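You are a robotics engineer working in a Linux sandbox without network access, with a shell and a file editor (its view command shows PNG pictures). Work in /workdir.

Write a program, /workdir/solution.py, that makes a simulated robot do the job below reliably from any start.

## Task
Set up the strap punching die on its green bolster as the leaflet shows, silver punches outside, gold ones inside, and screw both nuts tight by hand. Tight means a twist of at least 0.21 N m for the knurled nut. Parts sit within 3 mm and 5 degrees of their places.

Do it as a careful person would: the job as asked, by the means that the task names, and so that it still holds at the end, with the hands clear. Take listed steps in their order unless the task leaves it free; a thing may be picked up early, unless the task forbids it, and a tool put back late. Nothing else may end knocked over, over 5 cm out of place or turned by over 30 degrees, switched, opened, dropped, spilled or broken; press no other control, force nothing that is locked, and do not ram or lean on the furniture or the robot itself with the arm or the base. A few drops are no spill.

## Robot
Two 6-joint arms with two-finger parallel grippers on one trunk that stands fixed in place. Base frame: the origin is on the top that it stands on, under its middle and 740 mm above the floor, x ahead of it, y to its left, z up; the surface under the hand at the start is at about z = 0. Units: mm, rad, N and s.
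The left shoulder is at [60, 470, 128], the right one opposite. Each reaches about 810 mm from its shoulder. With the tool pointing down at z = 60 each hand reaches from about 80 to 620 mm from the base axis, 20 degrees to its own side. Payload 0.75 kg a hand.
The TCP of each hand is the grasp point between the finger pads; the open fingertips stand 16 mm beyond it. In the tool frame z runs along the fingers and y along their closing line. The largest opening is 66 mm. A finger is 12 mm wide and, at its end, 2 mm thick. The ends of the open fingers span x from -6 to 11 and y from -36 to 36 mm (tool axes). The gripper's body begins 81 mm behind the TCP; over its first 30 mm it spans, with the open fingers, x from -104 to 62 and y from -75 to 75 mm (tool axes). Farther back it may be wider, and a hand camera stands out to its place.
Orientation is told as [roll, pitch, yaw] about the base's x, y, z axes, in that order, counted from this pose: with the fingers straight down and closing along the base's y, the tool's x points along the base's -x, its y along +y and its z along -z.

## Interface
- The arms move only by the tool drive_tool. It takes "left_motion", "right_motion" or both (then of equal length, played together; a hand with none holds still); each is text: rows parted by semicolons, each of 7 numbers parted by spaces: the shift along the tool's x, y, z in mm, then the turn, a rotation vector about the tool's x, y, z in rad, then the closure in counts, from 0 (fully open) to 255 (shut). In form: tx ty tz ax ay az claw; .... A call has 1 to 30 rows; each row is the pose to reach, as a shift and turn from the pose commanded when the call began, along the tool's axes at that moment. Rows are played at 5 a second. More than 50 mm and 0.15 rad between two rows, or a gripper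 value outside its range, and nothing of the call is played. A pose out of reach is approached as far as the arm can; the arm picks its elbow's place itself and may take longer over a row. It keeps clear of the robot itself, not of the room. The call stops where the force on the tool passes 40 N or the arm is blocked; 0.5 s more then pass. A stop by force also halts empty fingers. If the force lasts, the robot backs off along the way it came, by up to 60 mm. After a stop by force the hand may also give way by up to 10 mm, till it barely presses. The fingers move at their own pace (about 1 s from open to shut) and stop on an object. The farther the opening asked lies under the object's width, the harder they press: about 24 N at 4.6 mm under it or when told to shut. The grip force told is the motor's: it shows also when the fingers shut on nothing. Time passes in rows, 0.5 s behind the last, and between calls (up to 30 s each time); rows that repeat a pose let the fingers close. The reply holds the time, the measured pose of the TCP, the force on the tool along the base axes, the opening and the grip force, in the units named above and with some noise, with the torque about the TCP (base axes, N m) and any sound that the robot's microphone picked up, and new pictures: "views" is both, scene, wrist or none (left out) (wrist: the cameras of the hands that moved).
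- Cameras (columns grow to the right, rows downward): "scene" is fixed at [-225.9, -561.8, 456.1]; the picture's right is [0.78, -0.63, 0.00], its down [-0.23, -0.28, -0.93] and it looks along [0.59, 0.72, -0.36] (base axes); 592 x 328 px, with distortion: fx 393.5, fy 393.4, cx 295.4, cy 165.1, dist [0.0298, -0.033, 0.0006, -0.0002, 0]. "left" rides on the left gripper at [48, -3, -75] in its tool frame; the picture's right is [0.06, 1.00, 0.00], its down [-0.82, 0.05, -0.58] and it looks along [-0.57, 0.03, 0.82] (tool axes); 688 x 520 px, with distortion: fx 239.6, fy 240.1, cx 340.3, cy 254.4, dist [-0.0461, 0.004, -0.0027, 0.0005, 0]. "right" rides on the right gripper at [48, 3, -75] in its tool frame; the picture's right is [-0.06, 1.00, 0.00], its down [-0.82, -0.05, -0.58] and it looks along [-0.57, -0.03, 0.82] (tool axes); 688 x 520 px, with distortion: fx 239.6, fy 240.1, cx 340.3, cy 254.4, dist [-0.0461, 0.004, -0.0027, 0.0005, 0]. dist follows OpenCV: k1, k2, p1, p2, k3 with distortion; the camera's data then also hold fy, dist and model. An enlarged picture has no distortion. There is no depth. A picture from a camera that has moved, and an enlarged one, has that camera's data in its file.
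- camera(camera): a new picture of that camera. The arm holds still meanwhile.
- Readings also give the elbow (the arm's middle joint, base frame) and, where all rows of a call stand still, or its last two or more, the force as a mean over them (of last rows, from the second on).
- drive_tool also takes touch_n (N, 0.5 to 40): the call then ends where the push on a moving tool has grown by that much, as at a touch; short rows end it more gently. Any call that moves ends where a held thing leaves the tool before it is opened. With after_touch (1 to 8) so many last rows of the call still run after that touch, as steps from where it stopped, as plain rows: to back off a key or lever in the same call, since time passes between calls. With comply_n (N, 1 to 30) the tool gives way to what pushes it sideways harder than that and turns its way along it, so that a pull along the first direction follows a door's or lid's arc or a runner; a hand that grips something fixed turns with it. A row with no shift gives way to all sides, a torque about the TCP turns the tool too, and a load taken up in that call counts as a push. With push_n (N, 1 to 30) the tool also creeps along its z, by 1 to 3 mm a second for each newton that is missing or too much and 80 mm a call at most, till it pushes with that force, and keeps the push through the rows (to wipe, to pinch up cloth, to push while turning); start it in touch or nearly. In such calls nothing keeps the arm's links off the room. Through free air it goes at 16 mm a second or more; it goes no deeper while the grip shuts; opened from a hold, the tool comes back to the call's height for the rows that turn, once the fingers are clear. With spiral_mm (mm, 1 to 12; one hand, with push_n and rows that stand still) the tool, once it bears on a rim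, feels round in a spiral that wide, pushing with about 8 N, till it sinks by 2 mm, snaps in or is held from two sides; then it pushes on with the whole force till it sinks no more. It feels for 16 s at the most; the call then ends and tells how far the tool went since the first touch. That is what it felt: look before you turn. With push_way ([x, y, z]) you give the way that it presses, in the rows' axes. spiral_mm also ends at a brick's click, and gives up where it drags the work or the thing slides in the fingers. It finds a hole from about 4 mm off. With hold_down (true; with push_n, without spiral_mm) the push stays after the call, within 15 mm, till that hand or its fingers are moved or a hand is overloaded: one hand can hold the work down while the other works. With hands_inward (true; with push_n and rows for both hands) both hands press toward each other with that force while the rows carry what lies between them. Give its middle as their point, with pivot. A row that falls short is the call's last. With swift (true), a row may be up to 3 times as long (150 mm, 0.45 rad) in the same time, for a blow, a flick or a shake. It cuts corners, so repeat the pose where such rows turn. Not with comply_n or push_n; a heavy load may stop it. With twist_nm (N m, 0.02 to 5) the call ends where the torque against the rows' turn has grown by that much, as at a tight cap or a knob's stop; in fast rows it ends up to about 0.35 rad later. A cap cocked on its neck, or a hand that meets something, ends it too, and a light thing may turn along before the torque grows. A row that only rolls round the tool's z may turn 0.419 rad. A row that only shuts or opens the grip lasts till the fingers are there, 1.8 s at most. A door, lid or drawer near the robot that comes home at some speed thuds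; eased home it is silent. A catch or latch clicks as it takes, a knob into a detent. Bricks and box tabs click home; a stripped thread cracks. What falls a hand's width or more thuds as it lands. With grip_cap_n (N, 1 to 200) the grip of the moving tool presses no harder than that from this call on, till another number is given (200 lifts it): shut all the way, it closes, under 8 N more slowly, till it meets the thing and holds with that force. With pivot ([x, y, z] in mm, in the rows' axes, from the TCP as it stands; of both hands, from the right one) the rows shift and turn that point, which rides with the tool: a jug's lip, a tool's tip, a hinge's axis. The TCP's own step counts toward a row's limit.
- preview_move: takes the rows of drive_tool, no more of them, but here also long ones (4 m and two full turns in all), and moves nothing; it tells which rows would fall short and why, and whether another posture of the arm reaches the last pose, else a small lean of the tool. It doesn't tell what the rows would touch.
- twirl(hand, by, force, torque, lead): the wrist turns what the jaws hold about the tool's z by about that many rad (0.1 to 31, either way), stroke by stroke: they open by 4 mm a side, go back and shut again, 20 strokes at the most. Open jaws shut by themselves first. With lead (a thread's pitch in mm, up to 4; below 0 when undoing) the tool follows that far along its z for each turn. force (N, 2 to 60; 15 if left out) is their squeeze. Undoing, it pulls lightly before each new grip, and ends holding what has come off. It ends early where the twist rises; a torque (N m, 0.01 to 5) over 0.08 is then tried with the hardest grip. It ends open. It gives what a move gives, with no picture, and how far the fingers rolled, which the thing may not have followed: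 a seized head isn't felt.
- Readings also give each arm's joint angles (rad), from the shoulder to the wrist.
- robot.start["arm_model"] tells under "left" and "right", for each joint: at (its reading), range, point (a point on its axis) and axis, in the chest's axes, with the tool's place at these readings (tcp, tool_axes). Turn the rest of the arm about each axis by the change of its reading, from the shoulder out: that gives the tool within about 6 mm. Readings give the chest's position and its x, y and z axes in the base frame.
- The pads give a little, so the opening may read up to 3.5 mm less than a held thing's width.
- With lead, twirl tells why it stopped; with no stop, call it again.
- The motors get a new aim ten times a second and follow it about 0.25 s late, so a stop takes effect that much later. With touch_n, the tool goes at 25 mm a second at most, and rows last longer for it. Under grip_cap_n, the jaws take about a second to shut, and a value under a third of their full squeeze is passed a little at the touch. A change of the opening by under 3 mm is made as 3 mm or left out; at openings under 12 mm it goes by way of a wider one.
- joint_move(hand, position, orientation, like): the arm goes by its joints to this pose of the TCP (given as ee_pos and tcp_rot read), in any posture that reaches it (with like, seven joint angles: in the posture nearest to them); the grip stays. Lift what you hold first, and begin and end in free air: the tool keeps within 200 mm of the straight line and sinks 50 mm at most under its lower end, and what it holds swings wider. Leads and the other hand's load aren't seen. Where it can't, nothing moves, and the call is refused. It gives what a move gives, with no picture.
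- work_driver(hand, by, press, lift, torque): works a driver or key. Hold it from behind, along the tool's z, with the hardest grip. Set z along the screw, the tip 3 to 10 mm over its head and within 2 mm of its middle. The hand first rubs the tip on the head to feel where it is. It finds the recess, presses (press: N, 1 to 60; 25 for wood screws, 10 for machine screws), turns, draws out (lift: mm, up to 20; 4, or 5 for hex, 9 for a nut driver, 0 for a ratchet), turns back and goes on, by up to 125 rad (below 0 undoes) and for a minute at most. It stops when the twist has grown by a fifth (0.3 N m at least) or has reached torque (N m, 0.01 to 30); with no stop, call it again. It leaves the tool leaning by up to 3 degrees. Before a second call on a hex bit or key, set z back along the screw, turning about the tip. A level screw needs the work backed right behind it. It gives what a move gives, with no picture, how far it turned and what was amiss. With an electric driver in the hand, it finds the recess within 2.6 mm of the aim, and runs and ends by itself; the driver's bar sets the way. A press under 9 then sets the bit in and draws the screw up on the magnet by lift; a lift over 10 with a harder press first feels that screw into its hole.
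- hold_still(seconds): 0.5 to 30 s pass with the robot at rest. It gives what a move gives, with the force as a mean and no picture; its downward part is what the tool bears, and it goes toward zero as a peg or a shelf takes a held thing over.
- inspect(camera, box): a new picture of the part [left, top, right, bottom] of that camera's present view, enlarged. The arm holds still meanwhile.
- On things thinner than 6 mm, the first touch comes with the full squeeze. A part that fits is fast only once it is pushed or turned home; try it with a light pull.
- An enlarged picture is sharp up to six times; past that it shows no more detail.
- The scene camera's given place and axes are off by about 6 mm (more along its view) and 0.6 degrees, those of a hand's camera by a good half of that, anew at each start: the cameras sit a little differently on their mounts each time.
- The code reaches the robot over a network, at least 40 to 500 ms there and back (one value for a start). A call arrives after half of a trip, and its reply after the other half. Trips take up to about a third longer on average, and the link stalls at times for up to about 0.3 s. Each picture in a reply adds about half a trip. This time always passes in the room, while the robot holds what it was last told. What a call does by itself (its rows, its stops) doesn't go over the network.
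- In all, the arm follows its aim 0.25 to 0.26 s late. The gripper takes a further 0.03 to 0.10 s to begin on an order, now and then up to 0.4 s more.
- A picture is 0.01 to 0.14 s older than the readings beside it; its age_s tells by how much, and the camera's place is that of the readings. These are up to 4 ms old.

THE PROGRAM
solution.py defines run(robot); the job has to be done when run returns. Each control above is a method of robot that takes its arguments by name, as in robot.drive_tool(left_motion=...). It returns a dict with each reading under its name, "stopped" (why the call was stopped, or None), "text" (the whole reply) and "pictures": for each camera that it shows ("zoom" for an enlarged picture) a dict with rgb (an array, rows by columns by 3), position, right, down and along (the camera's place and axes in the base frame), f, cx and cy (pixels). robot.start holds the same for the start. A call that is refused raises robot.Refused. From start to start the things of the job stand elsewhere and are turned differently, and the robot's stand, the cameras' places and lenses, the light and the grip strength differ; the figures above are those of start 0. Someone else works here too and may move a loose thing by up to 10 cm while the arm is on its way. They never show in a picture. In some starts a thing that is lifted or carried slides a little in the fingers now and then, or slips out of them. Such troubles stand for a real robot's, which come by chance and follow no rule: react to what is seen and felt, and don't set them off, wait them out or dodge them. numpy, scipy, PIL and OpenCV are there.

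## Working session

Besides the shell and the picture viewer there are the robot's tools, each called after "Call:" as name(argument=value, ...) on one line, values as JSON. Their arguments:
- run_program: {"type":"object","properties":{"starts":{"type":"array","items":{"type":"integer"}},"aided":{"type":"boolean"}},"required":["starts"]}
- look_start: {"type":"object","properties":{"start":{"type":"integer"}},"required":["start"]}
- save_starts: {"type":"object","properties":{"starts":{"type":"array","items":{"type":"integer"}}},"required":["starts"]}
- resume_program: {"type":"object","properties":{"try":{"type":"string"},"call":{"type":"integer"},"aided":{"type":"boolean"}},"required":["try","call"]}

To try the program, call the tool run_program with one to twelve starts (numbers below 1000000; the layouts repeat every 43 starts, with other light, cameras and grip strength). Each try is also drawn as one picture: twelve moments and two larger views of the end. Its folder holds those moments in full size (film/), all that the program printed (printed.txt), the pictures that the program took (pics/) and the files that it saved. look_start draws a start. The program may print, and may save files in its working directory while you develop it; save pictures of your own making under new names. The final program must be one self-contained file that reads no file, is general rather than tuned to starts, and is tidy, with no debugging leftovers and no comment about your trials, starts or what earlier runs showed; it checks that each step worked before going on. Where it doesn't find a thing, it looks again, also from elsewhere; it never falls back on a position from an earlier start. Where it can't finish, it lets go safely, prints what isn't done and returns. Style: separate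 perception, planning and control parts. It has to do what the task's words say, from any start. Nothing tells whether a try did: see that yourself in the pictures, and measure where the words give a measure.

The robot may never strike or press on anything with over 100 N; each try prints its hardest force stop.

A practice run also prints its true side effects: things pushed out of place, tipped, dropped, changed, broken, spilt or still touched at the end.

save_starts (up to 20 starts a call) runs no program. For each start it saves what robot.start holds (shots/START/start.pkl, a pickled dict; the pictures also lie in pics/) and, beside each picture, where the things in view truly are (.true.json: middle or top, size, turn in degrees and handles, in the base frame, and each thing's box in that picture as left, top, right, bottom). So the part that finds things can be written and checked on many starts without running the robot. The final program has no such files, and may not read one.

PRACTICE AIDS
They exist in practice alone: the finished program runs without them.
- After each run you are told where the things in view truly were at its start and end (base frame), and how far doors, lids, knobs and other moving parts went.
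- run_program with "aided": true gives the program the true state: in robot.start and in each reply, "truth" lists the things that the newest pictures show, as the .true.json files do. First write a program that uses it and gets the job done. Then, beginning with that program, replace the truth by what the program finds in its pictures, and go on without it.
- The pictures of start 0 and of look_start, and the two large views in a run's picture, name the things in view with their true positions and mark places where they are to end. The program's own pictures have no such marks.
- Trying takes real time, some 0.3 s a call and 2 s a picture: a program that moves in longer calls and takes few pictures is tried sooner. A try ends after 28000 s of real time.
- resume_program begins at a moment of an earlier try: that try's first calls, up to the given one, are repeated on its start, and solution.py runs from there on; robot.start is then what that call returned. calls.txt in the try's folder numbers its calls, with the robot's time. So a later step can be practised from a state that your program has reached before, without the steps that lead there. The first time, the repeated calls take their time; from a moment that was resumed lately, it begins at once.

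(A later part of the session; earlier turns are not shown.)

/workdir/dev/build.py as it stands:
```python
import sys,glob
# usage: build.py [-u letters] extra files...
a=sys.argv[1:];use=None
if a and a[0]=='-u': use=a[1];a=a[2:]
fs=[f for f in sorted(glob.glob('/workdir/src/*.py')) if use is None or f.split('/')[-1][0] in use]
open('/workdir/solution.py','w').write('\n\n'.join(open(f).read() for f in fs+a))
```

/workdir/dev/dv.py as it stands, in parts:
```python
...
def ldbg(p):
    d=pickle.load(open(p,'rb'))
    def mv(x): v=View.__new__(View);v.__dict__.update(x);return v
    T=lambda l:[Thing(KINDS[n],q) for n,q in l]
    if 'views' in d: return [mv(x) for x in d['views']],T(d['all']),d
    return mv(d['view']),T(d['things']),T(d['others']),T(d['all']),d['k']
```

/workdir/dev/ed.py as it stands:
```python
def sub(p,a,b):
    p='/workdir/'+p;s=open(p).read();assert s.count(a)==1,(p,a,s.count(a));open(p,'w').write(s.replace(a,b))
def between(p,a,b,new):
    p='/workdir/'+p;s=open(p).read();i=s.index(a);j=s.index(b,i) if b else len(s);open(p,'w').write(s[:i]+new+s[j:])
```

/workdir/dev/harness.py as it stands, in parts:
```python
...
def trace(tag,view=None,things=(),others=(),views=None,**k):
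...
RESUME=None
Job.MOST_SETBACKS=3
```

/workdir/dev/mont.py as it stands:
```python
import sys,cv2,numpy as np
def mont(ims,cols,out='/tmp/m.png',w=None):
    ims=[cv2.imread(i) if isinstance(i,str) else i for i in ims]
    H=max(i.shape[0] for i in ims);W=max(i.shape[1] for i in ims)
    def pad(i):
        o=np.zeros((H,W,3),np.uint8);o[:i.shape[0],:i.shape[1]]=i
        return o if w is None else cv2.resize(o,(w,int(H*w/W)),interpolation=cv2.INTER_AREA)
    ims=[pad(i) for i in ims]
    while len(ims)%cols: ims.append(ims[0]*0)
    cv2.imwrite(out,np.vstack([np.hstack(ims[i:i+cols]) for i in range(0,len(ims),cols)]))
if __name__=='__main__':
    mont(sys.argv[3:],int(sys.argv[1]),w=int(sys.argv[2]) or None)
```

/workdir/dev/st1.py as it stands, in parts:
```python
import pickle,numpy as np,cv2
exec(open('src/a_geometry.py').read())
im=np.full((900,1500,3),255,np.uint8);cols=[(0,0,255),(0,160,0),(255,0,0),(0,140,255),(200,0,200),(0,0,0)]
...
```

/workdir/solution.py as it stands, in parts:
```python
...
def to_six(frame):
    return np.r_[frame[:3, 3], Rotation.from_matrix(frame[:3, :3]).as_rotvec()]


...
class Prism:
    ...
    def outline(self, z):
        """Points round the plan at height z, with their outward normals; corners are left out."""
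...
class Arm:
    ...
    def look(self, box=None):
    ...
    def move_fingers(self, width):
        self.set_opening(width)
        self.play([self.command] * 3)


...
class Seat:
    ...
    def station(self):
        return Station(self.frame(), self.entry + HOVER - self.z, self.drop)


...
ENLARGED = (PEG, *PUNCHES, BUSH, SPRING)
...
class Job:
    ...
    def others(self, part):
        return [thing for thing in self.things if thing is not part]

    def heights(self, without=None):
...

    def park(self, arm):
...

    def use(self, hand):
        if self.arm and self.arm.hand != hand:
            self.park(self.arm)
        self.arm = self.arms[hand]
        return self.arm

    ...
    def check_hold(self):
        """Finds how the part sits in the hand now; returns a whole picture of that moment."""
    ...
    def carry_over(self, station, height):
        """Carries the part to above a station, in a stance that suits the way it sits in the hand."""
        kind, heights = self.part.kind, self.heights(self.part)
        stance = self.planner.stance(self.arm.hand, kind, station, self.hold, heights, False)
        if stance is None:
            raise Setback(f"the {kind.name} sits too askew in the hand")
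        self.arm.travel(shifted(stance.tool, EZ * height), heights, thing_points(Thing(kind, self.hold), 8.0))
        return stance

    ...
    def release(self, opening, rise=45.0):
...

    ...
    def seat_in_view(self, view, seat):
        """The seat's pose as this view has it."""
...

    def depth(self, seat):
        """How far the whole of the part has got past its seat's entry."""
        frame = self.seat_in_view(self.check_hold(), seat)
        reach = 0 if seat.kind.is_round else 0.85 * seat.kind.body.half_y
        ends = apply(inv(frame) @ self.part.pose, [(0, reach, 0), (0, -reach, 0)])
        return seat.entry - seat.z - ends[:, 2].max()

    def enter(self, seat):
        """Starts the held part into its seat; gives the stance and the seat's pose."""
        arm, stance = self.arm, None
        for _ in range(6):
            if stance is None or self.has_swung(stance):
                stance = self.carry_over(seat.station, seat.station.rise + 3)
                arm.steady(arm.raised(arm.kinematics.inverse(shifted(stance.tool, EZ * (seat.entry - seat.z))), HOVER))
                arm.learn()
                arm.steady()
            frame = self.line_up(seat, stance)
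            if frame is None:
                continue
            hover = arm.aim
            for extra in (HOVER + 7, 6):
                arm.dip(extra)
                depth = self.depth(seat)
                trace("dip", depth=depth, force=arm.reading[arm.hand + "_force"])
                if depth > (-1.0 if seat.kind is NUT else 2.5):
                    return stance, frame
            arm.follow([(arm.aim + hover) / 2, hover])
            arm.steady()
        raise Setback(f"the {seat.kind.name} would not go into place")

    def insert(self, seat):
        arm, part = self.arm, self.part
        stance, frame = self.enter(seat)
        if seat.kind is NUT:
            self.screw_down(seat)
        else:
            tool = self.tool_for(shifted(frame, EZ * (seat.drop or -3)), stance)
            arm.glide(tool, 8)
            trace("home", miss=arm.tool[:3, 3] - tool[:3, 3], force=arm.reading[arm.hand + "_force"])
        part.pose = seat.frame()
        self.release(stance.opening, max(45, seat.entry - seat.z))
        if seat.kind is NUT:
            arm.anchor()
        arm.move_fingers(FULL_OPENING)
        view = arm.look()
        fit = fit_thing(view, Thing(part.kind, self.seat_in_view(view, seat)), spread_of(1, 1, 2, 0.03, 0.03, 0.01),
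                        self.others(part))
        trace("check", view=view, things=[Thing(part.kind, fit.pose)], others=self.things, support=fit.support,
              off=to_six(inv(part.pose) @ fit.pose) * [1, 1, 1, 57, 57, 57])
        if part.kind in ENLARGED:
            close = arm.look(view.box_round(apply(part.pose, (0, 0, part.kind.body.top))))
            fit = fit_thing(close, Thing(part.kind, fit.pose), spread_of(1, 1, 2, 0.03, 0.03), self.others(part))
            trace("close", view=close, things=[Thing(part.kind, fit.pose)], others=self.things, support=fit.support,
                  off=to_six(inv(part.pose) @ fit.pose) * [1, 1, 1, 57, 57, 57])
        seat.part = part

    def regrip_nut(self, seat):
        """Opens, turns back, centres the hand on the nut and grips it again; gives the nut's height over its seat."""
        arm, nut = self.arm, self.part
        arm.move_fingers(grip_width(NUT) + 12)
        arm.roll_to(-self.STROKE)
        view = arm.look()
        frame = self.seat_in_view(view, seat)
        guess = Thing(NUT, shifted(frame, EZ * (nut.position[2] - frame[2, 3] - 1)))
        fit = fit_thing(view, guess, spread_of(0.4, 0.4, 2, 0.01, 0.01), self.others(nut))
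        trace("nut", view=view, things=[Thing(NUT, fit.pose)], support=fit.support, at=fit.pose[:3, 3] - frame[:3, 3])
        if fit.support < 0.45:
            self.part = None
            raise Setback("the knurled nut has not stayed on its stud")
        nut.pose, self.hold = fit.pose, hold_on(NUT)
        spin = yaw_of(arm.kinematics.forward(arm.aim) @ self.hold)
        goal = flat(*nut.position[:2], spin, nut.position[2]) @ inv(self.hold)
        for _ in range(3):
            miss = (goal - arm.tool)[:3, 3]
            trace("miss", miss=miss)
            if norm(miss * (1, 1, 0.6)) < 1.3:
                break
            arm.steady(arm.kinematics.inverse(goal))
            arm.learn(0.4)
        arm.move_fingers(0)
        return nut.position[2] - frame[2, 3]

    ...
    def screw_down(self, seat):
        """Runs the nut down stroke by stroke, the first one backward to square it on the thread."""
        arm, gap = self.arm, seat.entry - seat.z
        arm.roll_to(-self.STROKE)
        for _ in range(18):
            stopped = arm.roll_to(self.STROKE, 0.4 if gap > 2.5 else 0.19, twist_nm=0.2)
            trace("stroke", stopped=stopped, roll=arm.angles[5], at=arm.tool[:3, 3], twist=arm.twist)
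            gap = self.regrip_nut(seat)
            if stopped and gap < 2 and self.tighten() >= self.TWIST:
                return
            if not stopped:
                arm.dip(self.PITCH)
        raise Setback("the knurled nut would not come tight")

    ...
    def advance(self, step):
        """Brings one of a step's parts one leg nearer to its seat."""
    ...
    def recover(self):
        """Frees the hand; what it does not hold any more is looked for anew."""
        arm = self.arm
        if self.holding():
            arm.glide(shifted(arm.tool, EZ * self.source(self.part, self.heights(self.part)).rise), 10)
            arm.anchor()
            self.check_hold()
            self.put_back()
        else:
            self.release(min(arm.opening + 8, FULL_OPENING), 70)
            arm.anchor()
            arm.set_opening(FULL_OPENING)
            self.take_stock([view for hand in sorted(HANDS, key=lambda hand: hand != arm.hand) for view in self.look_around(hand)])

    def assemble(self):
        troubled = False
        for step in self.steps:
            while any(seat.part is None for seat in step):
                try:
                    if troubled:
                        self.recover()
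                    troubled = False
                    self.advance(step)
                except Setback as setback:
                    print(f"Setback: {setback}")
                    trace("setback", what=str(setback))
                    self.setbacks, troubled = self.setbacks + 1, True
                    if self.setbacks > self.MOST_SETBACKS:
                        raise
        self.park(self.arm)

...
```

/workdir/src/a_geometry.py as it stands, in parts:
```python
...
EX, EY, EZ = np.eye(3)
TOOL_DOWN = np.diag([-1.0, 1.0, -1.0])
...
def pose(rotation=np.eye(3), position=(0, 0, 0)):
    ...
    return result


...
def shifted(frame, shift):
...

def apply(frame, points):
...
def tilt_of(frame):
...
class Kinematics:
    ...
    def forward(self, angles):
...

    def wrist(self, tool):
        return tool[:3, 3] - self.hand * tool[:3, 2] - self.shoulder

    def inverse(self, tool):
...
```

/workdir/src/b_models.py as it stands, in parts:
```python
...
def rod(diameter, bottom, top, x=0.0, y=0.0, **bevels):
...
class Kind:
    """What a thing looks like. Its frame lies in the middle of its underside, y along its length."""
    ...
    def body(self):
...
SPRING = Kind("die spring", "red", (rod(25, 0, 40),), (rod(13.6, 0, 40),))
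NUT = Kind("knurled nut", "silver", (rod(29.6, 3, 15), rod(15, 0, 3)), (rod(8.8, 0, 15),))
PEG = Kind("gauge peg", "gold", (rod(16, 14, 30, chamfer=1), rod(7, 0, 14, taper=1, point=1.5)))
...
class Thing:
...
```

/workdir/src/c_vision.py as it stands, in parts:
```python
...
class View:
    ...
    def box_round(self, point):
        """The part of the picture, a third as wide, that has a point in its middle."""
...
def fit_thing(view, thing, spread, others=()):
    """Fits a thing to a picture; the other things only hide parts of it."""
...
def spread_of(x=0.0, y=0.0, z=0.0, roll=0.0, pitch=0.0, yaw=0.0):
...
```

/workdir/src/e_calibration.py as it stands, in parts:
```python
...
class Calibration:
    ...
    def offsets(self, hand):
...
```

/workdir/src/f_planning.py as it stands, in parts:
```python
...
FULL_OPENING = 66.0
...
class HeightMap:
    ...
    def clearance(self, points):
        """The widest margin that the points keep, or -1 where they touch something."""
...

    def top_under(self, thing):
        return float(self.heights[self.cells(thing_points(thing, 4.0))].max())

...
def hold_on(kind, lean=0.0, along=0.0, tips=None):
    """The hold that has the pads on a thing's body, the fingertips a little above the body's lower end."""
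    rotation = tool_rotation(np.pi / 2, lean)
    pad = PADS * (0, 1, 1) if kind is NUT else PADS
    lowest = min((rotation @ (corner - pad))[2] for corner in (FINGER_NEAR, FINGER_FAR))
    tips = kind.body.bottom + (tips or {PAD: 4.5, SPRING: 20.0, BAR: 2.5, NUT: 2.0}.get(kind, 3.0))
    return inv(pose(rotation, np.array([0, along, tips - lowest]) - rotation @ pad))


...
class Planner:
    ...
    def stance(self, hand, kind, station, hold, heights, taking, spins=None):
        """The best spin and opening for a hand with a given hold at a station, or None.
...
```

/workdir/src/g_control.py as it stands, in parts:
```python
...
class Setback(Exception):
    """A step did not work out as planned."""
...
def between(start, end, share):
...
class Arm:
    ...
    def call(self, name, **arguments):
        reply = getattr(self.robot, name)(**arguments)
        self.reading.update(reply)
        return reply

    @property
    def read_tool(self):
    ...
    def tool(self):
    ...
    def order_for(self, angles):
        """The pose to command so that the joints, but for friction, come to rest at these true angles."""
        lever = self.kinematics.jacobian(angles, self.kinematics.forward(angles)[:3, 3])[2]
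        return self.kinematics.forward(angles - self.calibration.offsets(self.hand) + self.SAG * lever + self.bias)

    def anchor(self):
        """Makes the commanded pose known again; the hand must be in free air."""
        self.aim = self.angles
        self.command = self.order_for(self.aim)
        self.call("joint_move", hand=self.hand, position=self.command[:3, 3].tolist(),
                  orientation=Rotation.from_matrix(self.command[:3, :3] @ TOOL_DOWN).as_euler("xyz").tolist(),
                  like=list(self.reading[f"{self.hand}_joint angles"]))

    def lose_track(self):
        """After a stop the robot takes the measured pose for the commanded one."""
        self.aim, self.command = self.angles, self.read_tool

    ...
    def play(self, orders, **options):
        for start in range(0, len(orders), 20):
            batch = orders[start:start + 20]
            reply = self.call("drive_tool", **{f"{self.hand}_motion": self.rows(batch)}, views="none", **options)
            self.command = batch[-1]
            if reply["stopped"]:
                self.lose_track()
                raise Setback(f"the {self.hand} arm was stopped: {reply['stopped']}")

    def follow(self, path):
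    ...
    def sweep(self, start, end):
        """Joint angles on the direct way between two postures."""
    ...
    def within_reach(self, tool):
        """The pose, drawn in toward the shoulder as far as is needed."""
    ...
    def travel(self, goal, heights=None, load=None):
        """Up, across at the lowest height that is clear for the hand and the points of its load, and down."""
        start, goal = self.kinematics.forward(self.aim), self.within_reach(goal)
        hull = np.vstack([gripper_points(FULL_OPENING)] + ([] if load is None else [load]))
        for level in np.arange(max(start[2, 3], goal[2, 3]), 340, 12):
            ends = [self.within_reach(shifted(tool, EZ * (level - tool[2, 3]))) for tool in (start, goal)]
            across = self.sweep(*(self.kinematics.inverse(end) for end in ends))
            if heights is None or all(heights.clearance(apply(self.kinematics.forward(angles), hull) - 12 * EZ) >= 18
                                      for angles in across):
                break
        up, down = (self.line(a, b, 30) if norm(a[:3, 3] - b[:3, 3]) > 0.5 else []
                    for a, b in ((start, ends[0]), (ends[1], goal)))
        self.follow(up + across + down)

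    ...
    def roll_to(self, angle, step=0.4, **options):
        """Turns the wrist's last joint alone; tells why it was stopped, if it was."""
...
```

View /tmp/m.png

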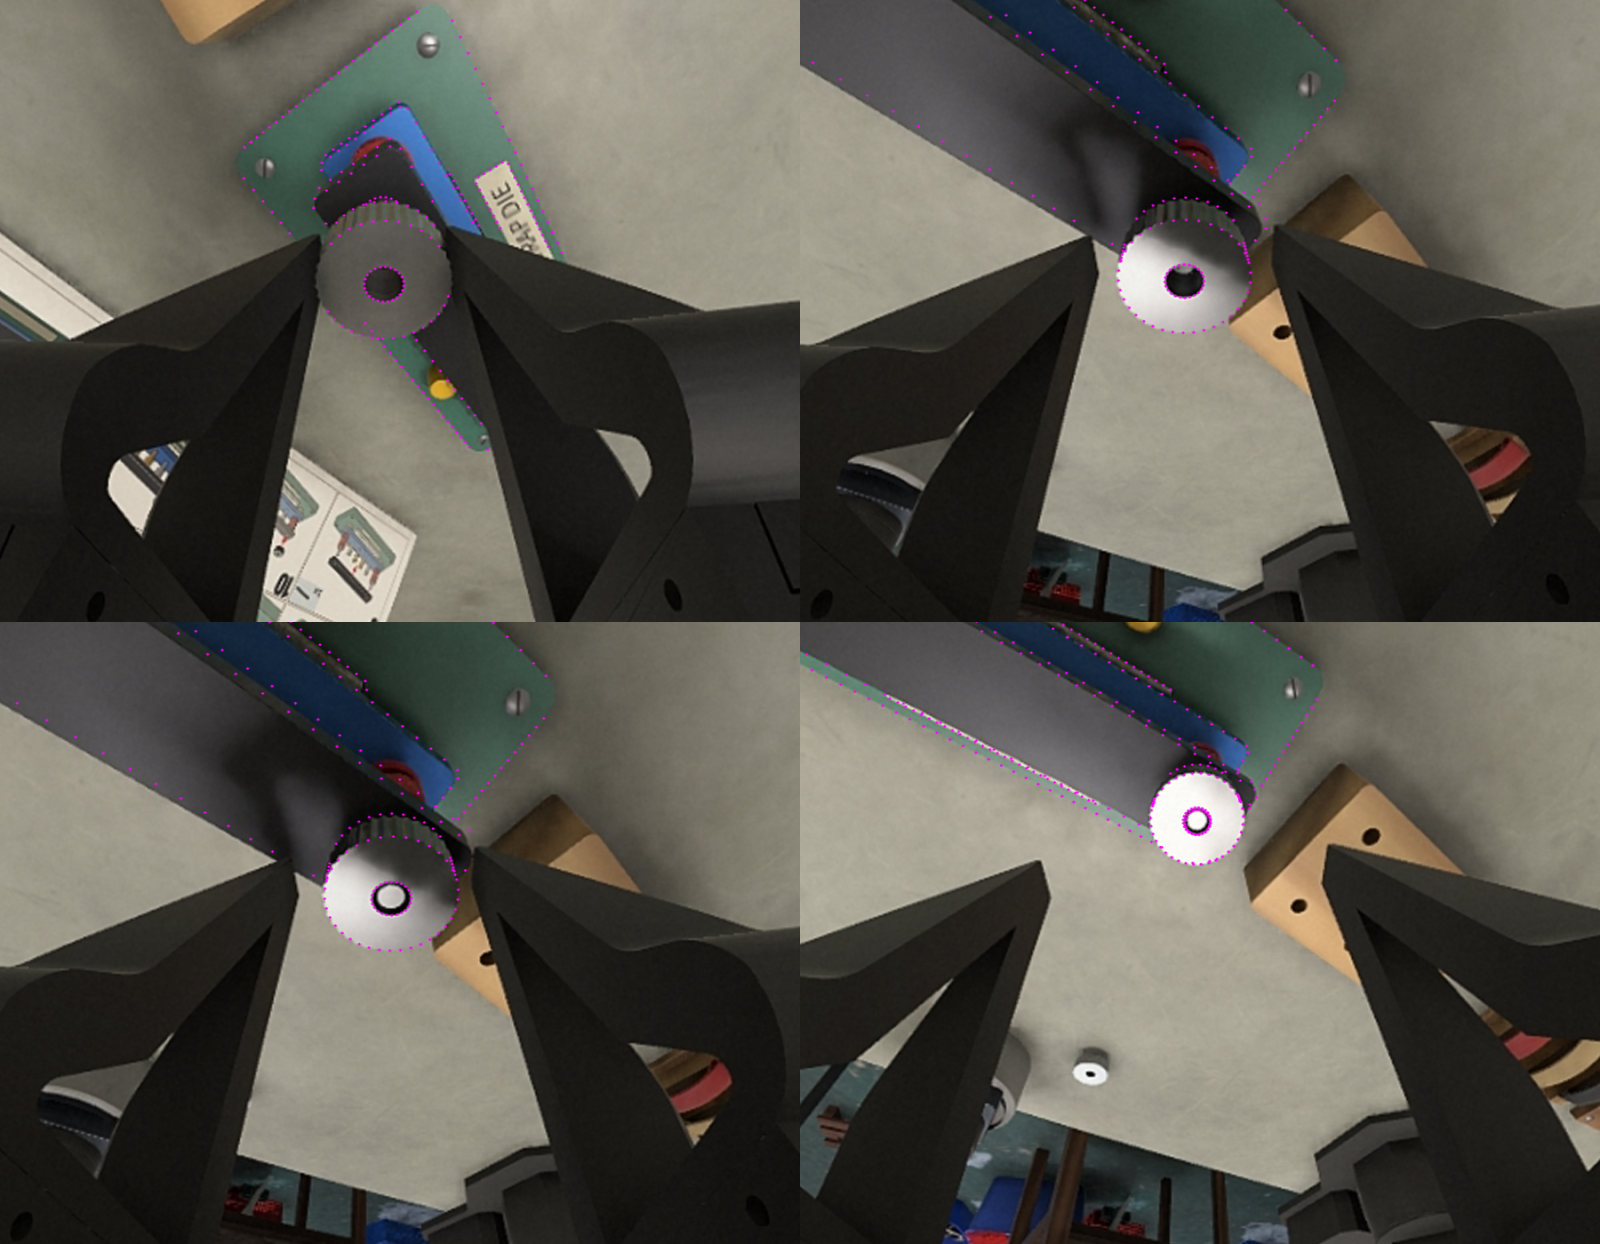

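```bash
cd /workdir; cat > /tmp/a.py <<'E'
exec(open('/workdir/dev/dv.py').read())
import json
for t in json.load(open('shots/0/pics/000_scene.true.json'))['things']: print(t['name'],t['size'],t['centre'],t.get('foot_top_z'))
vs=[ldbg(glob.glob('runs/013_start2/dbg_%03d_*.pkl'%a)[0]) for a in (93,94,96)]
res=[]
for h in(9,10,11,12):
  for top in (14,15,16):
    for d in(16,17,18,19):
        K=Kind('n','silver',(rod(29.6,0,h),rod(d,h,top)),(rod(8.8,0,top),))
        f=[fit_thing(v[0],Thing(K,v[1][0].pose),spread_of(1,1,0.7)) for v in vs]
        res.append((np.mean([x.support for x in f]),h,top,d,np.mean([x.pose[2,3] for x in f])))
for r in sorted(res)[::-1][:8]: print(np.array(r))
E
python3 /tmp/a.py
```

```text
cutting pad [130.0, 40.0, 12.0] [279.0, 254.0, 6.0] [0.0, 12.0]
guide plate [208.0, 40.0, 12.0] [452.0, 91.0, 6.0] [0.0, 12.0]
striker bar [208.0, 30.0, 10.0] [157.0, -14.0, 5.0] [0.0, 10.0]
wide hole punch [14.0, 14.0, 57.0] [425.0, -124.0, 34.0] [5.0, 62.0]
fine hole punch [14.0, 14.0, 57.0] [438.0, -166.0, 34.0] [5.0, 62.0]
fine hole punch [14.0, 14.0, 57.0] [377.0, -138.0, 34.0] [5.0, 62.0]
wide hole punch [14.0, 14.0, 57.0] [402.0, -223.0, 34.0] [5.0, 62.0]
gauge peg [16.0, 16.0, 30.0] [390.0, -180.0, 45.0] [30.0, 60.0]
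spacer bush [24.0, 24.0, 16.0] [171.0, 392.0, 8.0] [0.0, 16.0]
die spring [25.0, 25.0, 40.0] [387.0, 191.0, 20.0] [0.0, 40.0]
gauge peg [16.0, 16.0, 30.0] [450.0, -209.0, 45.0] [30.0, 60.0]
spacer bush [24.0, 24.0, 16.0] [417.0, 315.0, 8.0] [0.0, 16.0]
die spring [25.0, 25.0, 40.0] [396.0, 48.0, 20.0] [0.0, 40.0]
knurled nut [30.0, 30.0, 15.0] [293.0, -239.0, 8.0] [0.0, 15.0]
knurled nut [30.0, 30.0, 15.0] [181.0, -176.0, 8.0] [0.0, 15.0]
punch stand [132.0, 84.0, 44.0] [414.0, -173.0, 22.0] [0.0, 44.0]
[ 0.99 12.   16.   19.   -1.22]
[ 0.99 12.   15.   19.   -0.31]
[ 0.99 11.   16.   19.   -1.27]
[ 0.99 11.   15.   19.   -0.35]
[ 0.98 10.   15.   19.   -0.4 ]
[ 0.98 10.   16.   19.   -1.32]
[ 0.96  9.   15.   19.   -0.45]
[ 0.96  9.   16.   19.   -1.35]
```

```bash
cd /workdir; cat > /tmp/a.py <<'E'
exec(open('/workdir/dev/dv.py').read())
vs=[ldbg(glob.glob('runs/013_start2/dbg_%03d_*.pkl'%a)[0]) for a in (93,94,96,98,102)]
res=[]
for h in(9,10,11,12):
    for d in(18.5,19,19.5,20,20.5,21):
        K=Kind('n','silver',(rod(29.6,0,h),rod(d,h,15)),(rod(8.8,0,15),))
        f=[fit_thing(v[0],Thing(K,v[1][0].pose),spread_of(1,1,0.7) if i<3 else spread_of(2,2,2,.1,.1)) for i,v in enumerate(vs)]
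        res.append((np.mean([x.support for x in f]),h,d,np.mean([x.pose[2,3] for x in f[:3]]),*[x.support for x in f]))
for r in sorted(res)[::-1][:8]: print(np.array(r))
E
python3 /tmp/a.py
```

```text
[ 0.97 12.   19.   -0.31  1.    1.    0.97  0.94  0.94]
[ 0.97 11.   19.   -0.35  1.    1.    0.97  0.94  0.94]
[ 0.95 10.   19.   -0.4   1.    1.    0.94  0.94  0.87]
[ 0.94 10.   18.5   0.45  1.    0.99  0.92  0.93  0.87]
[ 0.94 12.   18.5   0.58  1.    0.99  0.94  0.93  0.85]
[ 0.94 12.   19.5  -1.17  0.99  0.98  0.89  0.93  0.91]
[ 0.94 11.   18.5   0.53  1.    0.99  0.93  0.93  0.85]
[ 0.93  9.   19.   -0.45  1.    1.    0.89  0.9   0.87]
```

```bash
cd /workdir; cat > /tmp/e.py <<'E'
exec(open('/workdir/dev/ed.py').read())
sub('src/b_models.py','(rod(29.6, 3, 15), rod(15, 0, 3))','(rod(29.6, 3.5, 15), rod(19, 0, 3.5))')
sub('src/f_planning.py','NUT: 2.0}','NUT: 1.5}')
sub('src/a_geometry.py','''    def wrist(self, tool):''','''    def limited(self, angles):
        """The posture with the wrist's joints kept off their ends."""
        ends = np.array([np.inf, np.inf, np.inf, np.inf, self.pitch_limit, self.roll_limit]) - 0.025
        return np.clip(angles, -ends, ends)

    def wrist(self, tool):''')
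sub('src/f_planning.py','''    def top_under(self, thing):''','''    def lets_pass(self, points):
        """Whether the points are above all loose things and keep as wide a berth of the rest as height can give."""
        return points[:, 2].min() > 50 and self.clearance(points) >= self.clearance(points + 250 * EZ)

    def top_under(self, thing):''')
sub('src/g_control.py','''        reply = getattr(self.robot, name)(**arguments)
''','''        try:
            reply = getattr(self.robot, name)(**arguments)
        except self.robot.Refused as refusal:
            raise Setback(f"the {self.hand} arm refused: {refusal}") from None
''')
sub('src/g_control.py','''        return self.kinematics.forward(angles - self.calibration.offsets(self.hand) + self.SAG * lever + self.bias)
''','''        told = angles - self.calibration.offsets(self.hand) + self.SAG * lever + self.bias
        return self.kinematics.forward(self.kinematics.limited(told))
''')
between('src/g_control.py','    def anchor(self):','    def lose_track','''    def anchor(self):
        """Makes the commanded pose known again; the hand must be in free air."""
        aim = self.angles
        order = self.order_for(aim)
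        self.call("joint_move", hand=self.hand, position=order[:3, 3].tolist(),
                  orientation=Rotation.from_matrix(order[:3, :3] @ TOOL_DOWN).as_euler("xyz").tolist(),
                  like=list(self.reading[f"{self.hand}_joint angles"]))
        self.aim, self.command = aim, order

''')
sub('src/g_control.py','''            if reply["stopped"]:
                self.lose_track()
                raise Setback(f"the {self.hand} arm was stopped: {reply['stopped']}")
''','''            if reply["stopped"] or "out of reach" in reply["text"] or norm((self.read_tool - self.command)[:3, 3]) > 50:
                self.lose_track()
                raise Setback(f"the {self.hand} arm did not arrive: {reply['stopped'] or 'it fell short'}")
''')
between('src/g_control.py','        for level in np.arange(max(start','        up, down =','''        lowest = max(start[2, 3], goal[2, 3])
        for level in np.arange(lowest, max(lowest + 1, 330), 12):
            ends = [self.within_reach(shifted(tool, EZ * (level - tool[2, 3]))) for tool in (start, goal)]
            across = self.sweep(*(self.kinematics.inverse(end) for end in ends))
            if heights is None or all(heights.lets_pass(apply(self.kinematics.forward(angles), hull) - 12 * EZ)
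                                      for angles in across):
                break
''')
# job
sub('src/h_job.py','''        if stance is None:
            raise Setback(f"the {kind.name} sits too askew in the hand")''','''        if stance is None or kind is NUT and station.pose[2, 3] > 0 and stance.tool[2, 2] > -np.cos(0.08):
            raise Setback(f"the {kind.name} sits too askew in the hand")''')
between('src/h_job.py','    def depth(self, seat):','    def enter(self','''    def depth(self, seat):
        """How far the whole of the part has got past its seat's entry; minus infinity if it is askew or beside it."""
        offset = inv(self.seat_in_view(self.check_hold(), seat)) @ self.part.pose
        reach = 0 if seat.kind.is_round else 0.85 * seat.kind.body.half_y
        ends = apply(offset, [(0, reach, 0), (0, -reach, 0)])
        trace("depth", at=offset[:3, 3], tilt=np.degrees(tilt_of(offset)))
        if tilt_of(offset) > 0.11 or norm(offset[:2, 3]) > 3.5:
            return -np.inf
        return seat.entry - seat.z - ends[:, 2].max()

''')
sub('src/h_job.py','''                if depth > (-1.0 if seat.kind is NUT else 2.5):
                    return stance, frame
''','''                if depth > 2.5:
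                    return stance, frame
                if depth == -np.inf:
                    break
''')
sub('src/h_job.py','''            stopped = arm.roll_to(self.STROKE, 0.4 if gap > 2.5 else 0.19, twist_nm=0.2)''','''            stopped = arm.roll_to(self.STROKE, 0.4 if gap > 4 else 0.19, twist_nm=0.2)''')
sub('src/h_job.py','if stopped and gap < 2 and','if stopped and gap < 3.5 and')
sub('src/h_job.py','''            self.release(min(arm.opening + 8, FULL_OPENING), 70)''','''            self.release(min(arm.opening + 8, FULL_OPENING), np.clip(190 - arm.tool[2, 3], 1, 70))''')
E
python3 /tmp/e.py; python3 dev/build.py dev/harness.py; python3 -c "import solution"; grep -n "home\|check\|close " runs/01[0-2]_start2/trace.txt runs/009_start2/trace.txt | cut -c1-170
```

```text
runs/010_start2/trace.txt:20:20 c310 t711 home miss=[0.11 0.23 6.69] force=[1.6, 3.9, 3.8]
runs/010_start2/trace.txt:22:22 c314 t716 check support=0.62 off=[ 0.03  0.49  2.25 -0.34  0.1  -0.05]
runs/010_start2/trace.txt:23:23 c315 t716 close support=0.94 off=[-0.02  1.4   0.24 -0.17  0.17 -0.05]
runs/010_start2/trace.txt:40:40 c340 t764 home miss=[0.02 0.61 7.64] force=[2.5, 5.0, 3.2]
runs/010_start2/trace.txt:42:42 c344 t770 check support=0.88 off=[-0.04 -0.4   0.94 -0.17 -0.13  0.02]
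runs/010_start2/trace.txt:43:43 c345 t770 close support=0.96 off=[-0.49  0.17  0.28 -0.17  0.14  0.02]
runs/010_start2/trace.txt:57:57 c370 t825 home miss=[ 0.34 -0.08  2.71] force=[4.6, -5.9, 10.7]
runs/010_start2/trace.txt:59:59 c374 t831 check support=0.93 off=[-0.08 -0.55 -1.   -0.17  0.1  -0.02]
runs/010_start2/trace.txt:60:60 c375 t831 close support=0.88 off=[ 0.14 -0.42 -0.93  0.02  0.11 -0.02]
runs/010_start2/trace.txt:77:77 c400 t880 home miss=[0.23 0.01 3.84] force=[-1.8, 4.2, 2.2]
runs/010_start2/trace.txt:79:79 c404 t886 check support=0.94 off=[ 0.29 -0.61 -1.22 -0.1   0.23  0.04]
runs/010_start2/trace.txt:80:80 c405 t886 close support=0.84 off=[ 0.64 -0.3  -0.71  0.14  0.11  0.03]
runs/010_start2/trace.txt:119:119 c461 t1012 home miss=[-0.41  1.03  3.69] force=[8.9, 17.2, -1.5]
runs/010_start2/trace.txt:121:121 c465 t1017 check support=0.88 off=[ 0.07  0.09 -0.51  0.21  0.14 -0.11]
runs/010_start2/trace.txt:162:139 c494 t1236 check support=0.92 off=[-1.89 -0.73  4.68 -3.37  1.58 -0.2 ]
runs/010_start2/trace.txt:163:140 c495 t1236 close support=0.69 off=[-0.86  0.28  6.19 -0.97 -0.46 -0.17]
runs/012_start2/trace.txt:23:23 c465 t1017 home miss=[-0.07  1.53  2.74] force=[12.2, 23.6, -1.7]
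runs/012_start2/trace.txt:25:25 c469 t1023 check support=0.85 off=[ 0.21 -0.16 -0.6   0.3   0.11  0.13]
```

```bash
cd /workdir; cat > /tmp/e.py <<'E'
exec(open('/workdir/dev/ed.py').read())
open('/workdir/src/c_vision.py','a').write('''

def fit_over_seat(view, kind, frame, height, others):
    """Fits a part in its seat, else up to some height over it."""
    def fit_at(z):
        return fit_thing(view, Thing(kind, shifted(frame, EZ * z)), spread_of(1, 1, 2, 0.03, 0.03, 0.01), others)

    best = fit_at(0)
    if best.support < 0.75:
        higher = max((fit_at(z) for z in np.arange(3.5, height + 4, 3.5)), key=lambda fit: fit.merit)
        if higher.merit > best.merit + 0.2 * best.sought:
            best = higher
    return best
''')
between('src/h_job.py','''        arm.move_fingers(FULL_OPENING)
        view = arm.look()''','    def regrip_nut','''        arm.move_fingers(FULL_OPENING)
        self.check_seat(seat, part)

    def check_seat(self, seat, part):
        """Takes the part for seated if it shows there; if it has stuck on the way in, it counts as loose again."""
        kind, view = part.kind, self.arm.look()
        frame = self.seat_in_view(view, seat)
        if kind in ENLARGED:
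            view = self.arm.look(view.box_round(apply(frame, (0, 0, kind.body.top))))
        fit = fit_over_seat(view, kind, frame, seat.entry - seat.z, self.others(part))
        offset = inv(frame) @ fit.pose
        trace("check", view=view, things=[Thing(kind, fit.pose)], others=self.things, support=fit.support,
              off=to_six(offset) * [1, 1, 1, 57, 57, 57])
        if fit.support < 0.45:
            raise Setback(f"the {kind.name} does not show in its place")
        proud = apply(offset, kind.body.outline(0)[0])[:, 2].max()
        if proud < 3 and norm(offset[:2, 3]) < 3 and tilt_of(offset) < 0.09:
            seat.part = part
        else:
            part.pose = seat.frame() @ offset
            self.note(f"the {kind.name} is not home yet")

''')
sub('src/h_job.py','''    def assemble(self):''','''    def note(self, trouble):
        print(f"Setback: {trouble}")
        trace("setback", what=str(trouble))
        self.setbacks += 1

    def assemble(self):''')
between('src/h_job.py','''            while any(seat.part is None for seat in step):''','''        self.park(self.arm)

    def run''','''            while any(seat.part is None for seat in step):
                if self.setbacks > self.MOST_SETBACKS:
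                    raise Setback("too many setbacks")
                try:
                    if troubled:
                        self.recover()
                    troubled = False
                    self.advance(step)
                except Setback as setback:
                    self.note(setback)
                    troubled = True
''')
E
python3 /tmp/e.py; sed -i 's/Job.MOST_SETBACKS=3/Job.MOST_SETBACKS=4/' dev/harness.py; python3 dev/build.py dev/harness.py; python3 -c "import solution"; python3 -m pyflakes solution.py 2>/dev/null | head; df -h /workdir | tail -1; du -sh runs
```

```text
/dev/vda        252G  3.6G   78G   5% /
1.2G	runs
```

Call:
run_program(starts=[0,1,3,4,5,6,7,9,10,11,13,18])

```text
start 0: the simulator could not run this start; take another

start 1: the program ran to its end; ended at 317 s after 138 calls; force stops 0; side effects: pd gauge1 is still touched; picture: runs/014_start1/film.png
truly, at the start (base frame, mm): cutting pad middle [39.0, 113.0, 6.0], turned 6.0 degrees; guide plate middle [402.0, -38.0, 6.0], turned -94.0 degrees; striker bar middle [175.0, 14.0, 5.0], turned 103.0 degrees; wide hole punch middle [470.0, -215.0, 34.0], turned -95.0 degrees; fine hole punch middle [466.0, -258.0, 34.0], turned -95.0 degrees; fine hole punch middle [420.0, -210.0, 34.0], turned -95.0 degrees; wide hole punch middle [413.0, -298.0, 34.0], turned -95.0 degrees; gauge peg middle [417.0, -254.0, 45.0], turned -95.0 degrees; spacer bush middle [304.0, 210.0, 8.0], turned 7.0 degrees; die spring middle [239.0, 209.0, 20.0], turned 29.0 degrees; gauge peg middle [463.0, -302.0, 45.0], turned -95.0 degrees; spacer bush middle [354.0, 156.0, 8.0], turned -106.0 degrees; die spring middle [468.0, 106.0, 20.0], turned 24.0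 degrees; knurled nut middle [173.0, -244.0, 8.0], turned 79.0 degrees; knurled nut middle [98.0, -322.0, 8.0], turned 78.0 degrees; punch stand middle [441.0, -256.0, 22.0], turned -95.0 degrees
truly, at the end (base frame, mm): cutting pad middle [316.0, -11.0, 24.0], turned 90.0 degrees; guide plate middle [402.0, -38.0, 6.0], turned -94.0 degrees; striker bar middle [175.0, 14.0, 5.0], turned 103.0 degrees; wide hole punch middle [470.0, -214.0, 34.0], turned -95.0 degrees; fine hole punch middle [466.0, -258.0, 34.0], turned -95.0 degrees; fine hole punch middle [420.0, -210.0, 34.0], turned -95.0 degrees; wide hole punch middle [413.0, -298.0, 34.0], turned -95.0 degrees; gauge peg middle [417.0, -254.0, 45.0], turned -95.0 degrees; spacer bush middle [304.0, 210.0, 8.0], turned 7.0 degrees; die spring middle [239.0, 209.0, 20.0], turned 29.0 degrees; gauge peg middle [358.0, -48.0, 180.0], turned -120.0 degrees; spacer bush middle [354.0, 156.0, 8.0], turned -106.0 degrees; die spring middle [468.0, 106.0, 20.0], turned 24.0 degrees; knurled nut middle [173.0, -244.0, 8.0], turned 79.0 degrees; knurled nut middle [98.0, -322.0, 8.0], turned 78.0 degrees; leaflet middle [609.0, -10.0, 133.0], turned -90.0 degrees
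Setback: the gauge peg sits too askew in the hand
Setback: the gauge peg sits too askew in the hand
Setback: the gauge peg sits too askew in the hand
Setback: the gauge peg sits too askew in the hand
Setback: the gauge peg sits too askew in the hand
Traceback (most recent call last):
  File "solution.py", line 1880, in run
    else: DEV['start']=robot.start;DEV['job']=Job(Spy(robot));DEV['job'].run()
                                                              ~~~~~~~~~~~~~~^^
  File "solution.py", line 1831, in run
    self.assemble()
    ~~~~~~~~~~~~~^^
  File "solution.py", line 1818, in assemble
    raise Setback("too many setbacks")
<run_path>.Setback: too many setbacks

real 1579 s

start 3: the simulator could not run this start; take another

start 4: the program ran to its end; ended at 326 s after 141 calls; force stops 0; side effects: pd pad is still touched; picture: runs/014_start4/film.png
truly, at the start (base frame, mm): cutting pad middle [510.0, 391.0, 6.0], turned 177.0 degrees; guide plate middle [434.0, 147.0, 6.0], turned -102.0 degrees; striker bar middle [417.0, -87.0, 5.0], turned -109.0 degrees; wide hole punch middle [319.0, -171.0, 34.0], turned -83.0 degrees; fine hole punch middle [325.0, -215.0, 34.0], turned -83.0 degrees; fine hole punch middle [269.0, -178.0, 34.0], turned -83.0 degrees; wide hole punch middle [281.0, -265.0, 34.0], turned -83.0 degrees; gauge peg middle [275.0, -221.0, 45.0], turned -83.0 degrees; spacer bush middle [247.0, 372.0, 8.0], turned 113.0 degrees; die spring middle [232.0, 156.0, 20.0], turned 46.0 degrees; gauge peg middle [330.0, -259.0, 45.0], turned -83.0 degrees; spacer bush middle [309.0, 320.0, 8.0], turned 112.0 degrees; die spring middle [513.0, 321.0, 20.0], turned -63.0 degrees; knurled nut middle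 [155.0, 4.0, 8.0], turned 86.0 degrees; knurled nut middle [82.0, -140.0, 8.0], turned -156.0 degrees; punch stand middle [300.0, -218.0, 22.0], turned -83.0 degrees
truly, at the end (base frame, mm): cutting pad middle [513.0, 388.0, 39.0], turned 177.0 degrees; guide plate middle [434.0, 147.0, 6.0], turned -102.0 degrees; striker bar middle [417.0, -87.0, 5.0], turned -109.0 degrees; wide hole punch middle [319.0, -171.0, 34.0], turned -83.0 degrees; fine hole punch middle [325.0, -215.0, 34.0], turned -83.0 degrees; fine hole punch middle [269.0, -178.0, 34.0], turned -83.0 degrees; wide hole punch middle [281.0, -265.0, 34.0], turned -83.0 degrees; gauge peg middle [275.0, -221.0, 45.0], turned -83.0 degrees; spacer bush middle [247.0, 372.0, 8.0], turned 113.0 degrees; die spring middle [232.0, 156.0, 20.0], turned 46.0 degrees; gauge peg middle [330.0, -259.0, 45.0], turned -83.0 degrees; spacer bush middle [309.0, 320.0, 8.0], turned 112.0 degrees; die spring middle [513.0, 321.0, 20.0], turned -63.0 degrees; knurled nut middle [155.0, 4.0, 8.0], turned 86.0 degrees; knurled nut middle [82.0, -140.0, 8.0], turned -156.0 degrees; slotted loop middle [260.0, -430.0, 24.0], turned 1.0 degrees
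Setback: the cutting pad sits too askew in the hand
Setback: the cutting pad sits too askew in the hand
Setback: the cutting pad sits too askew in the hand
Setback: the cutting pad sits too askew in the hand
Setback: the cutting pad sits too askew in the hand
Traceback (most recent call last):
  File "solution.py", line 1880, in run
    else: DEV['start']=robot.start;DEV['job']=Job(Spy(robot));DEV['job'].run()
                                                              ~~~~~~~~~~~~~~^^
  File "solution.py", line 1831, in run
    self.assemble()
    ~~~~~~~~~~~~~^^
  File "solution.py", line 1818, in assemble
    raise Setback("too many setbacks")
<run_path>.Setback: too many setbacks

real 1577 s

start 5: the program ran to its end; ended at 322 s after 143 calls; force stops 0; side effects: pd pad is still touched; picture: runs/014_start5/film.png
truly, at the start (base frame, mm): cutting pad middle [418.0, 378.0, 6.0], turned -39.0 degrees; guide plate middle [238.0, 26.0, 6.0], turned 88.0 degrees; striker bar middle [436.0, -243.0, 5.0], turned -70.0 degrees; wide hole punch middle [352.0, -174.0, 34.0], turned -90.0 degrees; fine hole punch middle [352.0, -218.0, 34.0], turned -90.0 degrees; fine hole punch middle [302.0, -174.0, 34.0], turned -90.0 degrees; wide hole punch middle [301.0, -262.0, 34.0], turned -90.0 degrees; gauge peg middle [302.0, -218.0, 45.0], turned -90.0 degrees; spacer bush middle [174.0, 55.0, 8.0], turned -72.0 degrees; die spring middle [279.0, 225.0, 20.0], turned -16.0 degrees; gauge peg middle [351.0, -262.0, 45.0], turned -90.0 degrees; spacer bush middle [399.0, 83.0, 8.0], turned 162.0 degrees; die spring middle [223.0, 198.0, 20.0], turned 61.0 degrees; knurled nut middle [114.0, -50.0, 8.0], turned -61.0 degrees; knurled nut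 middle [104.0, -249.0, 8.0], turned -4.0 degrees; punch stand middle [327.0, -218.0, 22.0], turned -90.0 degrees
truly, at the end (base frame, mm): cutting pad middle [419.0, 378.0, 41.0], turned -40.0 degrees; guide plate middle [238.0, 26.0, 6.0], turned 88.0 degrees; striker bar middle [436.0, -243.0, 5.0], turned -70.0 degrees; wide hole punch middle [352.0, -174.0, 34.0], turned -90.0 degrees; fine hole punch middle [352.0, -218.0, 34.0], turned -90.0 degrees; fine hole punch middle [302.0, -174.0, 34.0], turned -90.0 degrees; wide hole punch middle [301.0, -262.0, 34.0], turned -90.0 degrees; gauge peg middle [302.0, -218.0, 45.0], turned -90.0 degrees; spacer bush middle [174.0, 55.0, 8.0], turned -72.0 degrees; die spring middle [279.0, 225.0, 20.0], turned -16.0 degrees; gauge peg middle [351.0, -262.0, 45.0], turned -90.0 degrees; spacer bush middle [399.0, 83.0, 8.0], turned 162.0 degrees; knurled nut middle [114.0, -50.0, 8.0], turned -61.0 degrees; knurled nut middle [104.0, -249.0, 8.0], turned -4.0 degrees; slotted loop middle [260.0, -420.0, 24.0], turned -1.0 degrees; slotted loop middle [260.0, -480.0, 24.0], turned 1.0 degrees
Setback: the cutting pad sits too askew in the hand
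Setback: the cutting pad sits too askew in the hand
Setback: the cutting pad sits too askew in the hand
Setback: the cutting pad sits too askew in the hand
Setback: the cutting pad sits too askew in the hand
Traceback (most recent call last):
  File "solution.py", line 1880, in run
    else: DEV['start']=robot.start;DEV['job']=Job(Spy(robot));DEV['job'].run()
                                                              ~~~~~~~~~~~~~~^^
  File "solution.py", line 1831, in run
    self.assemble()
    ~~~~~~~~~~~~~^^
  File "solution.py", line 1818, in assemble
    raise Setback("too many setbacks")
<run_path>.Setback: too many setbacks

real 1554 s

start 6: the simulator could not run this start; take another

start 7: the program ran to its end; ended at 564 s after 214 calls; force stops 0; side effects: pd gauge0 is still touched; picture: runs/014_start7/film.png
truly, at the start (base frame, mm): cutting pad middle [169.0, 20.0, 6.0], turned -93.0 degrees; guide plate middle [450.0, 270.0, 6.0], turned 94.0 degrees; striker bar middle [445.0, -129.0, 5.0], turned -91.0 degrees; wide hole punch middle [354.0, -203.0, 34.0], turned -83.0 degrees; fine hole punch middle [359.0, -247.0, 34.0], turned -83.0 degrees; fine hole punch middle [304.0, -209.0, 34.0], turned -83.0 degrees; wide hole punch middle [314.0, -296.0, 34.0], turned -83.0 degrees; gauge peg middle [309.0, -253.0, 45.0], turned -83.0 degrees; spacer bush middle [402.0, 90.0, 8.0], turned 99.0 degrees; die spring middle [242.0, 344.0, 20.0], turned 52.0 degrees; gauge peg middle [364.0, -291.0, 45.0], turned -83.0 degrees; spacer bush middle [234.0, 136.0, 8.0], turned -56.0 degrees; die spring middle [80.0, 202.0, 20.0], turned -6.0 degrees; knurled nut middle [217.0, -181.0, 8.0], turned -33.0 degrees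; knurled nut middle [270.0, -357.0, 8.0], turned 3.0 degrees; punch stand middle [334.0, -250.0, 22.0], turned -83.0 degrees
truly, at the end (base frame, mm): cutting pad middle [316.0, -9.0, 24.0], turned -90.0 degrees; guide plate middle [450.0, 270.0, 6.0], turned 94.0 degrees; striker bar middle [445.0, -129.0, 5.0], turned -91.0 degrees; wide hole punch middle [353.0, -203.0, 34.0], turned -84.0 degrees; fine hole punch middle [358.0, -247.0, 34.0], turned -84.0 degrees; fine hole punch middle [303.0, -208.0, 34.0], turned -84.0 degrees; wide hole punch middle [313.0, -296.0, 34.0], turned -84.0 degrees; gauge peg middle [355.0, 31.0, 107.0], turned 30.0 degrees; spacer bush middle [402.0, 90.0, 8.0], turned 99.0 degrees; die spring middle [242.0, 344.0, 20.0], turned 52.0 degrees; gauge peg middle [357.0, -50.0, 23.0], turned -119.0 degrees; spacer bush middle [234.0, 136.0, 8.0], turned -56.0 degrees; die spring middle [80.0, 202.0, 20.0], turned -6.0 degrees; knurled nut middle [217.0, -181.0, 8.0], turned -33.0 degrees; knurled nut middle [270.0, -357.0, 8.0], turned 3.0 degrees; slotted loop middle [260.0, -420.0, 24.0], turned -1.0 degrees
Setback: the right arm did not arrive: stopped in row 6 (right hand): the held thing left the tool; the commanded pose is now the measured one
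Setback: the gauge peg is not home yet
Setback: the gauge peg sits too askew in the hand
Setback: the gauge peg sits too askew in the hand
Setback: the gauge peg sits too askew in the hand
Traceback (most recent call last):
  File "solution.py", line 1880, in run
    else: DEV['start']=robot.start;DEV['job']=Job(Spy(robot));DEV['job'].run()
                                                              ~~~~~~~~~~~~~~^^
  File "solution.py", line 1831, in run
    self.assemble()
    ~~~~~~~~~~~~~^^
  File "solution.py", line 1818, in assemble
    raise Setback("too many setbacks")
<run_path>.Setback: too many setbacks

real 1987 s

start 9: the simulator could not run this start; take another

start 10: the simulator could not run this start; take another

start 11: the simulator could not run this start; take another

start 13: the simulator could not run this start; take another

start 18: the program ran to its end; ended at 1085 s after 512 calls; force stops 0; side effects: none; picture: runs/014_start18/film.png
truly, at the start (base frame, mm): cutting pad middle [191.0, -2.0, 6.0], turned -154.0 degrees; guide plate middle [274.0, 366.0, 6.0], turned -154.0 degrees; striker bar middle [405.0, -154.0, 5.0], turned -90.0 degrees; wide hole punch middle [356.0, -162.0, 34.0], turned -89.0 degrees; fine hole punch middle [356.0, -206.0, 34.0], turned -89.0 degrees; fine hole punch middle [306.0, -162.0, 34.0], turned -89.0 degrees; wide hole punch middle [307.0, -250.0, 34.0], turned -89.0 degrees; gauge peg middle [306.0, -206.0, 45.0], turned -89.0 degrees; spacer bush middle [167.0, 91.0, 8.0], turned -107.0 degrees; die spring middle [339.0, 201.0, 20.0], turned 102.0 degrees; gauge peg middle [357.0, -250.0, 45.0], turned -89.0 degrees; spacer bush middle [244.0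, 201.0, 8.0], turned -61.0 degrees; die spring middle [450.0, 249.0, 20.0], turned 100.0 degrees; knurled nut middle [213.0, -138.0, 8.0], turned -136.0 degrees; knurled nut middle [199.0, -272.0, 8.0], turned -51.0 degrees; punch stand middle [331.0, -206.0, 22.0], turned -89.0 degrees
truly, at the end (base frame, mm): cutting pad middle [315.0, -10.0, 24.0], turned -90.0 degrees; guide plate middle [315.0, -10.0, 44.0], turned 90.0 degrees; striker bar middle [405.0, -154.0, 5.0], turned -90.0 degrees; wide hole punch middle [315.0, 38.0, 59.0], turned -60.0 degrees; fine hole punch middle [315.0, 6.0, 59.0], turned -87.0 degrees; fine hole punch middle [315.0, -26.0, 59.0], turned -45.0 degrees; wide hole punch middle [315.0, -59.0, 59.0], turned -45.0 degrees; gauge peg middle [357.0, -50.0, 23.0], turned 60.0 degrees; spacer bush middle [314.0, -98.0, 30.0], turned -123.0 degrees; die spring middle [315.0, 78.0, 70.0], turned 89.0 degrees; gauge peg middle [357.0, 30.0, 23.0], turned 30.0 degrees; spacer bush middle [315.0, 78.0, 30.0], turned -48.0 degrees; die spring middle [450.0, 249.0, 20.0], turned 100.0 degrees; knurled nut middle [213.0, -138.0, 8.0], turned -136.0 degrees; knurled nut middle [199.0, -272.0, 8.0], turned -51.0 degrees; slotted loop middle [260.0, -420.0, 24.0], turned -1.0 degrees
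Setback: the die spring is not where it was
Setback: no die spring was found
Setback: no die spring was found
Setback: no die spring was found
Setback: no die spring was found
Traceback (most recent call last):
  File "solution.py", line 1880, in run
    else: DEV['start']=robot.start;DEV['job']=Job(Spy(robot));DEV['job'].run()
                                                              ~~~~~~~~~~~~~~^^
  File "solution.py", line 1831, in run
    self.assemble()
    ~~~~~~~~~~~~~^^
  File "solution.py", line 1818, in assemble
    raise Setback("too many setbacks")
<run_path>.Setback: too many setbacks

real 2949 s
```

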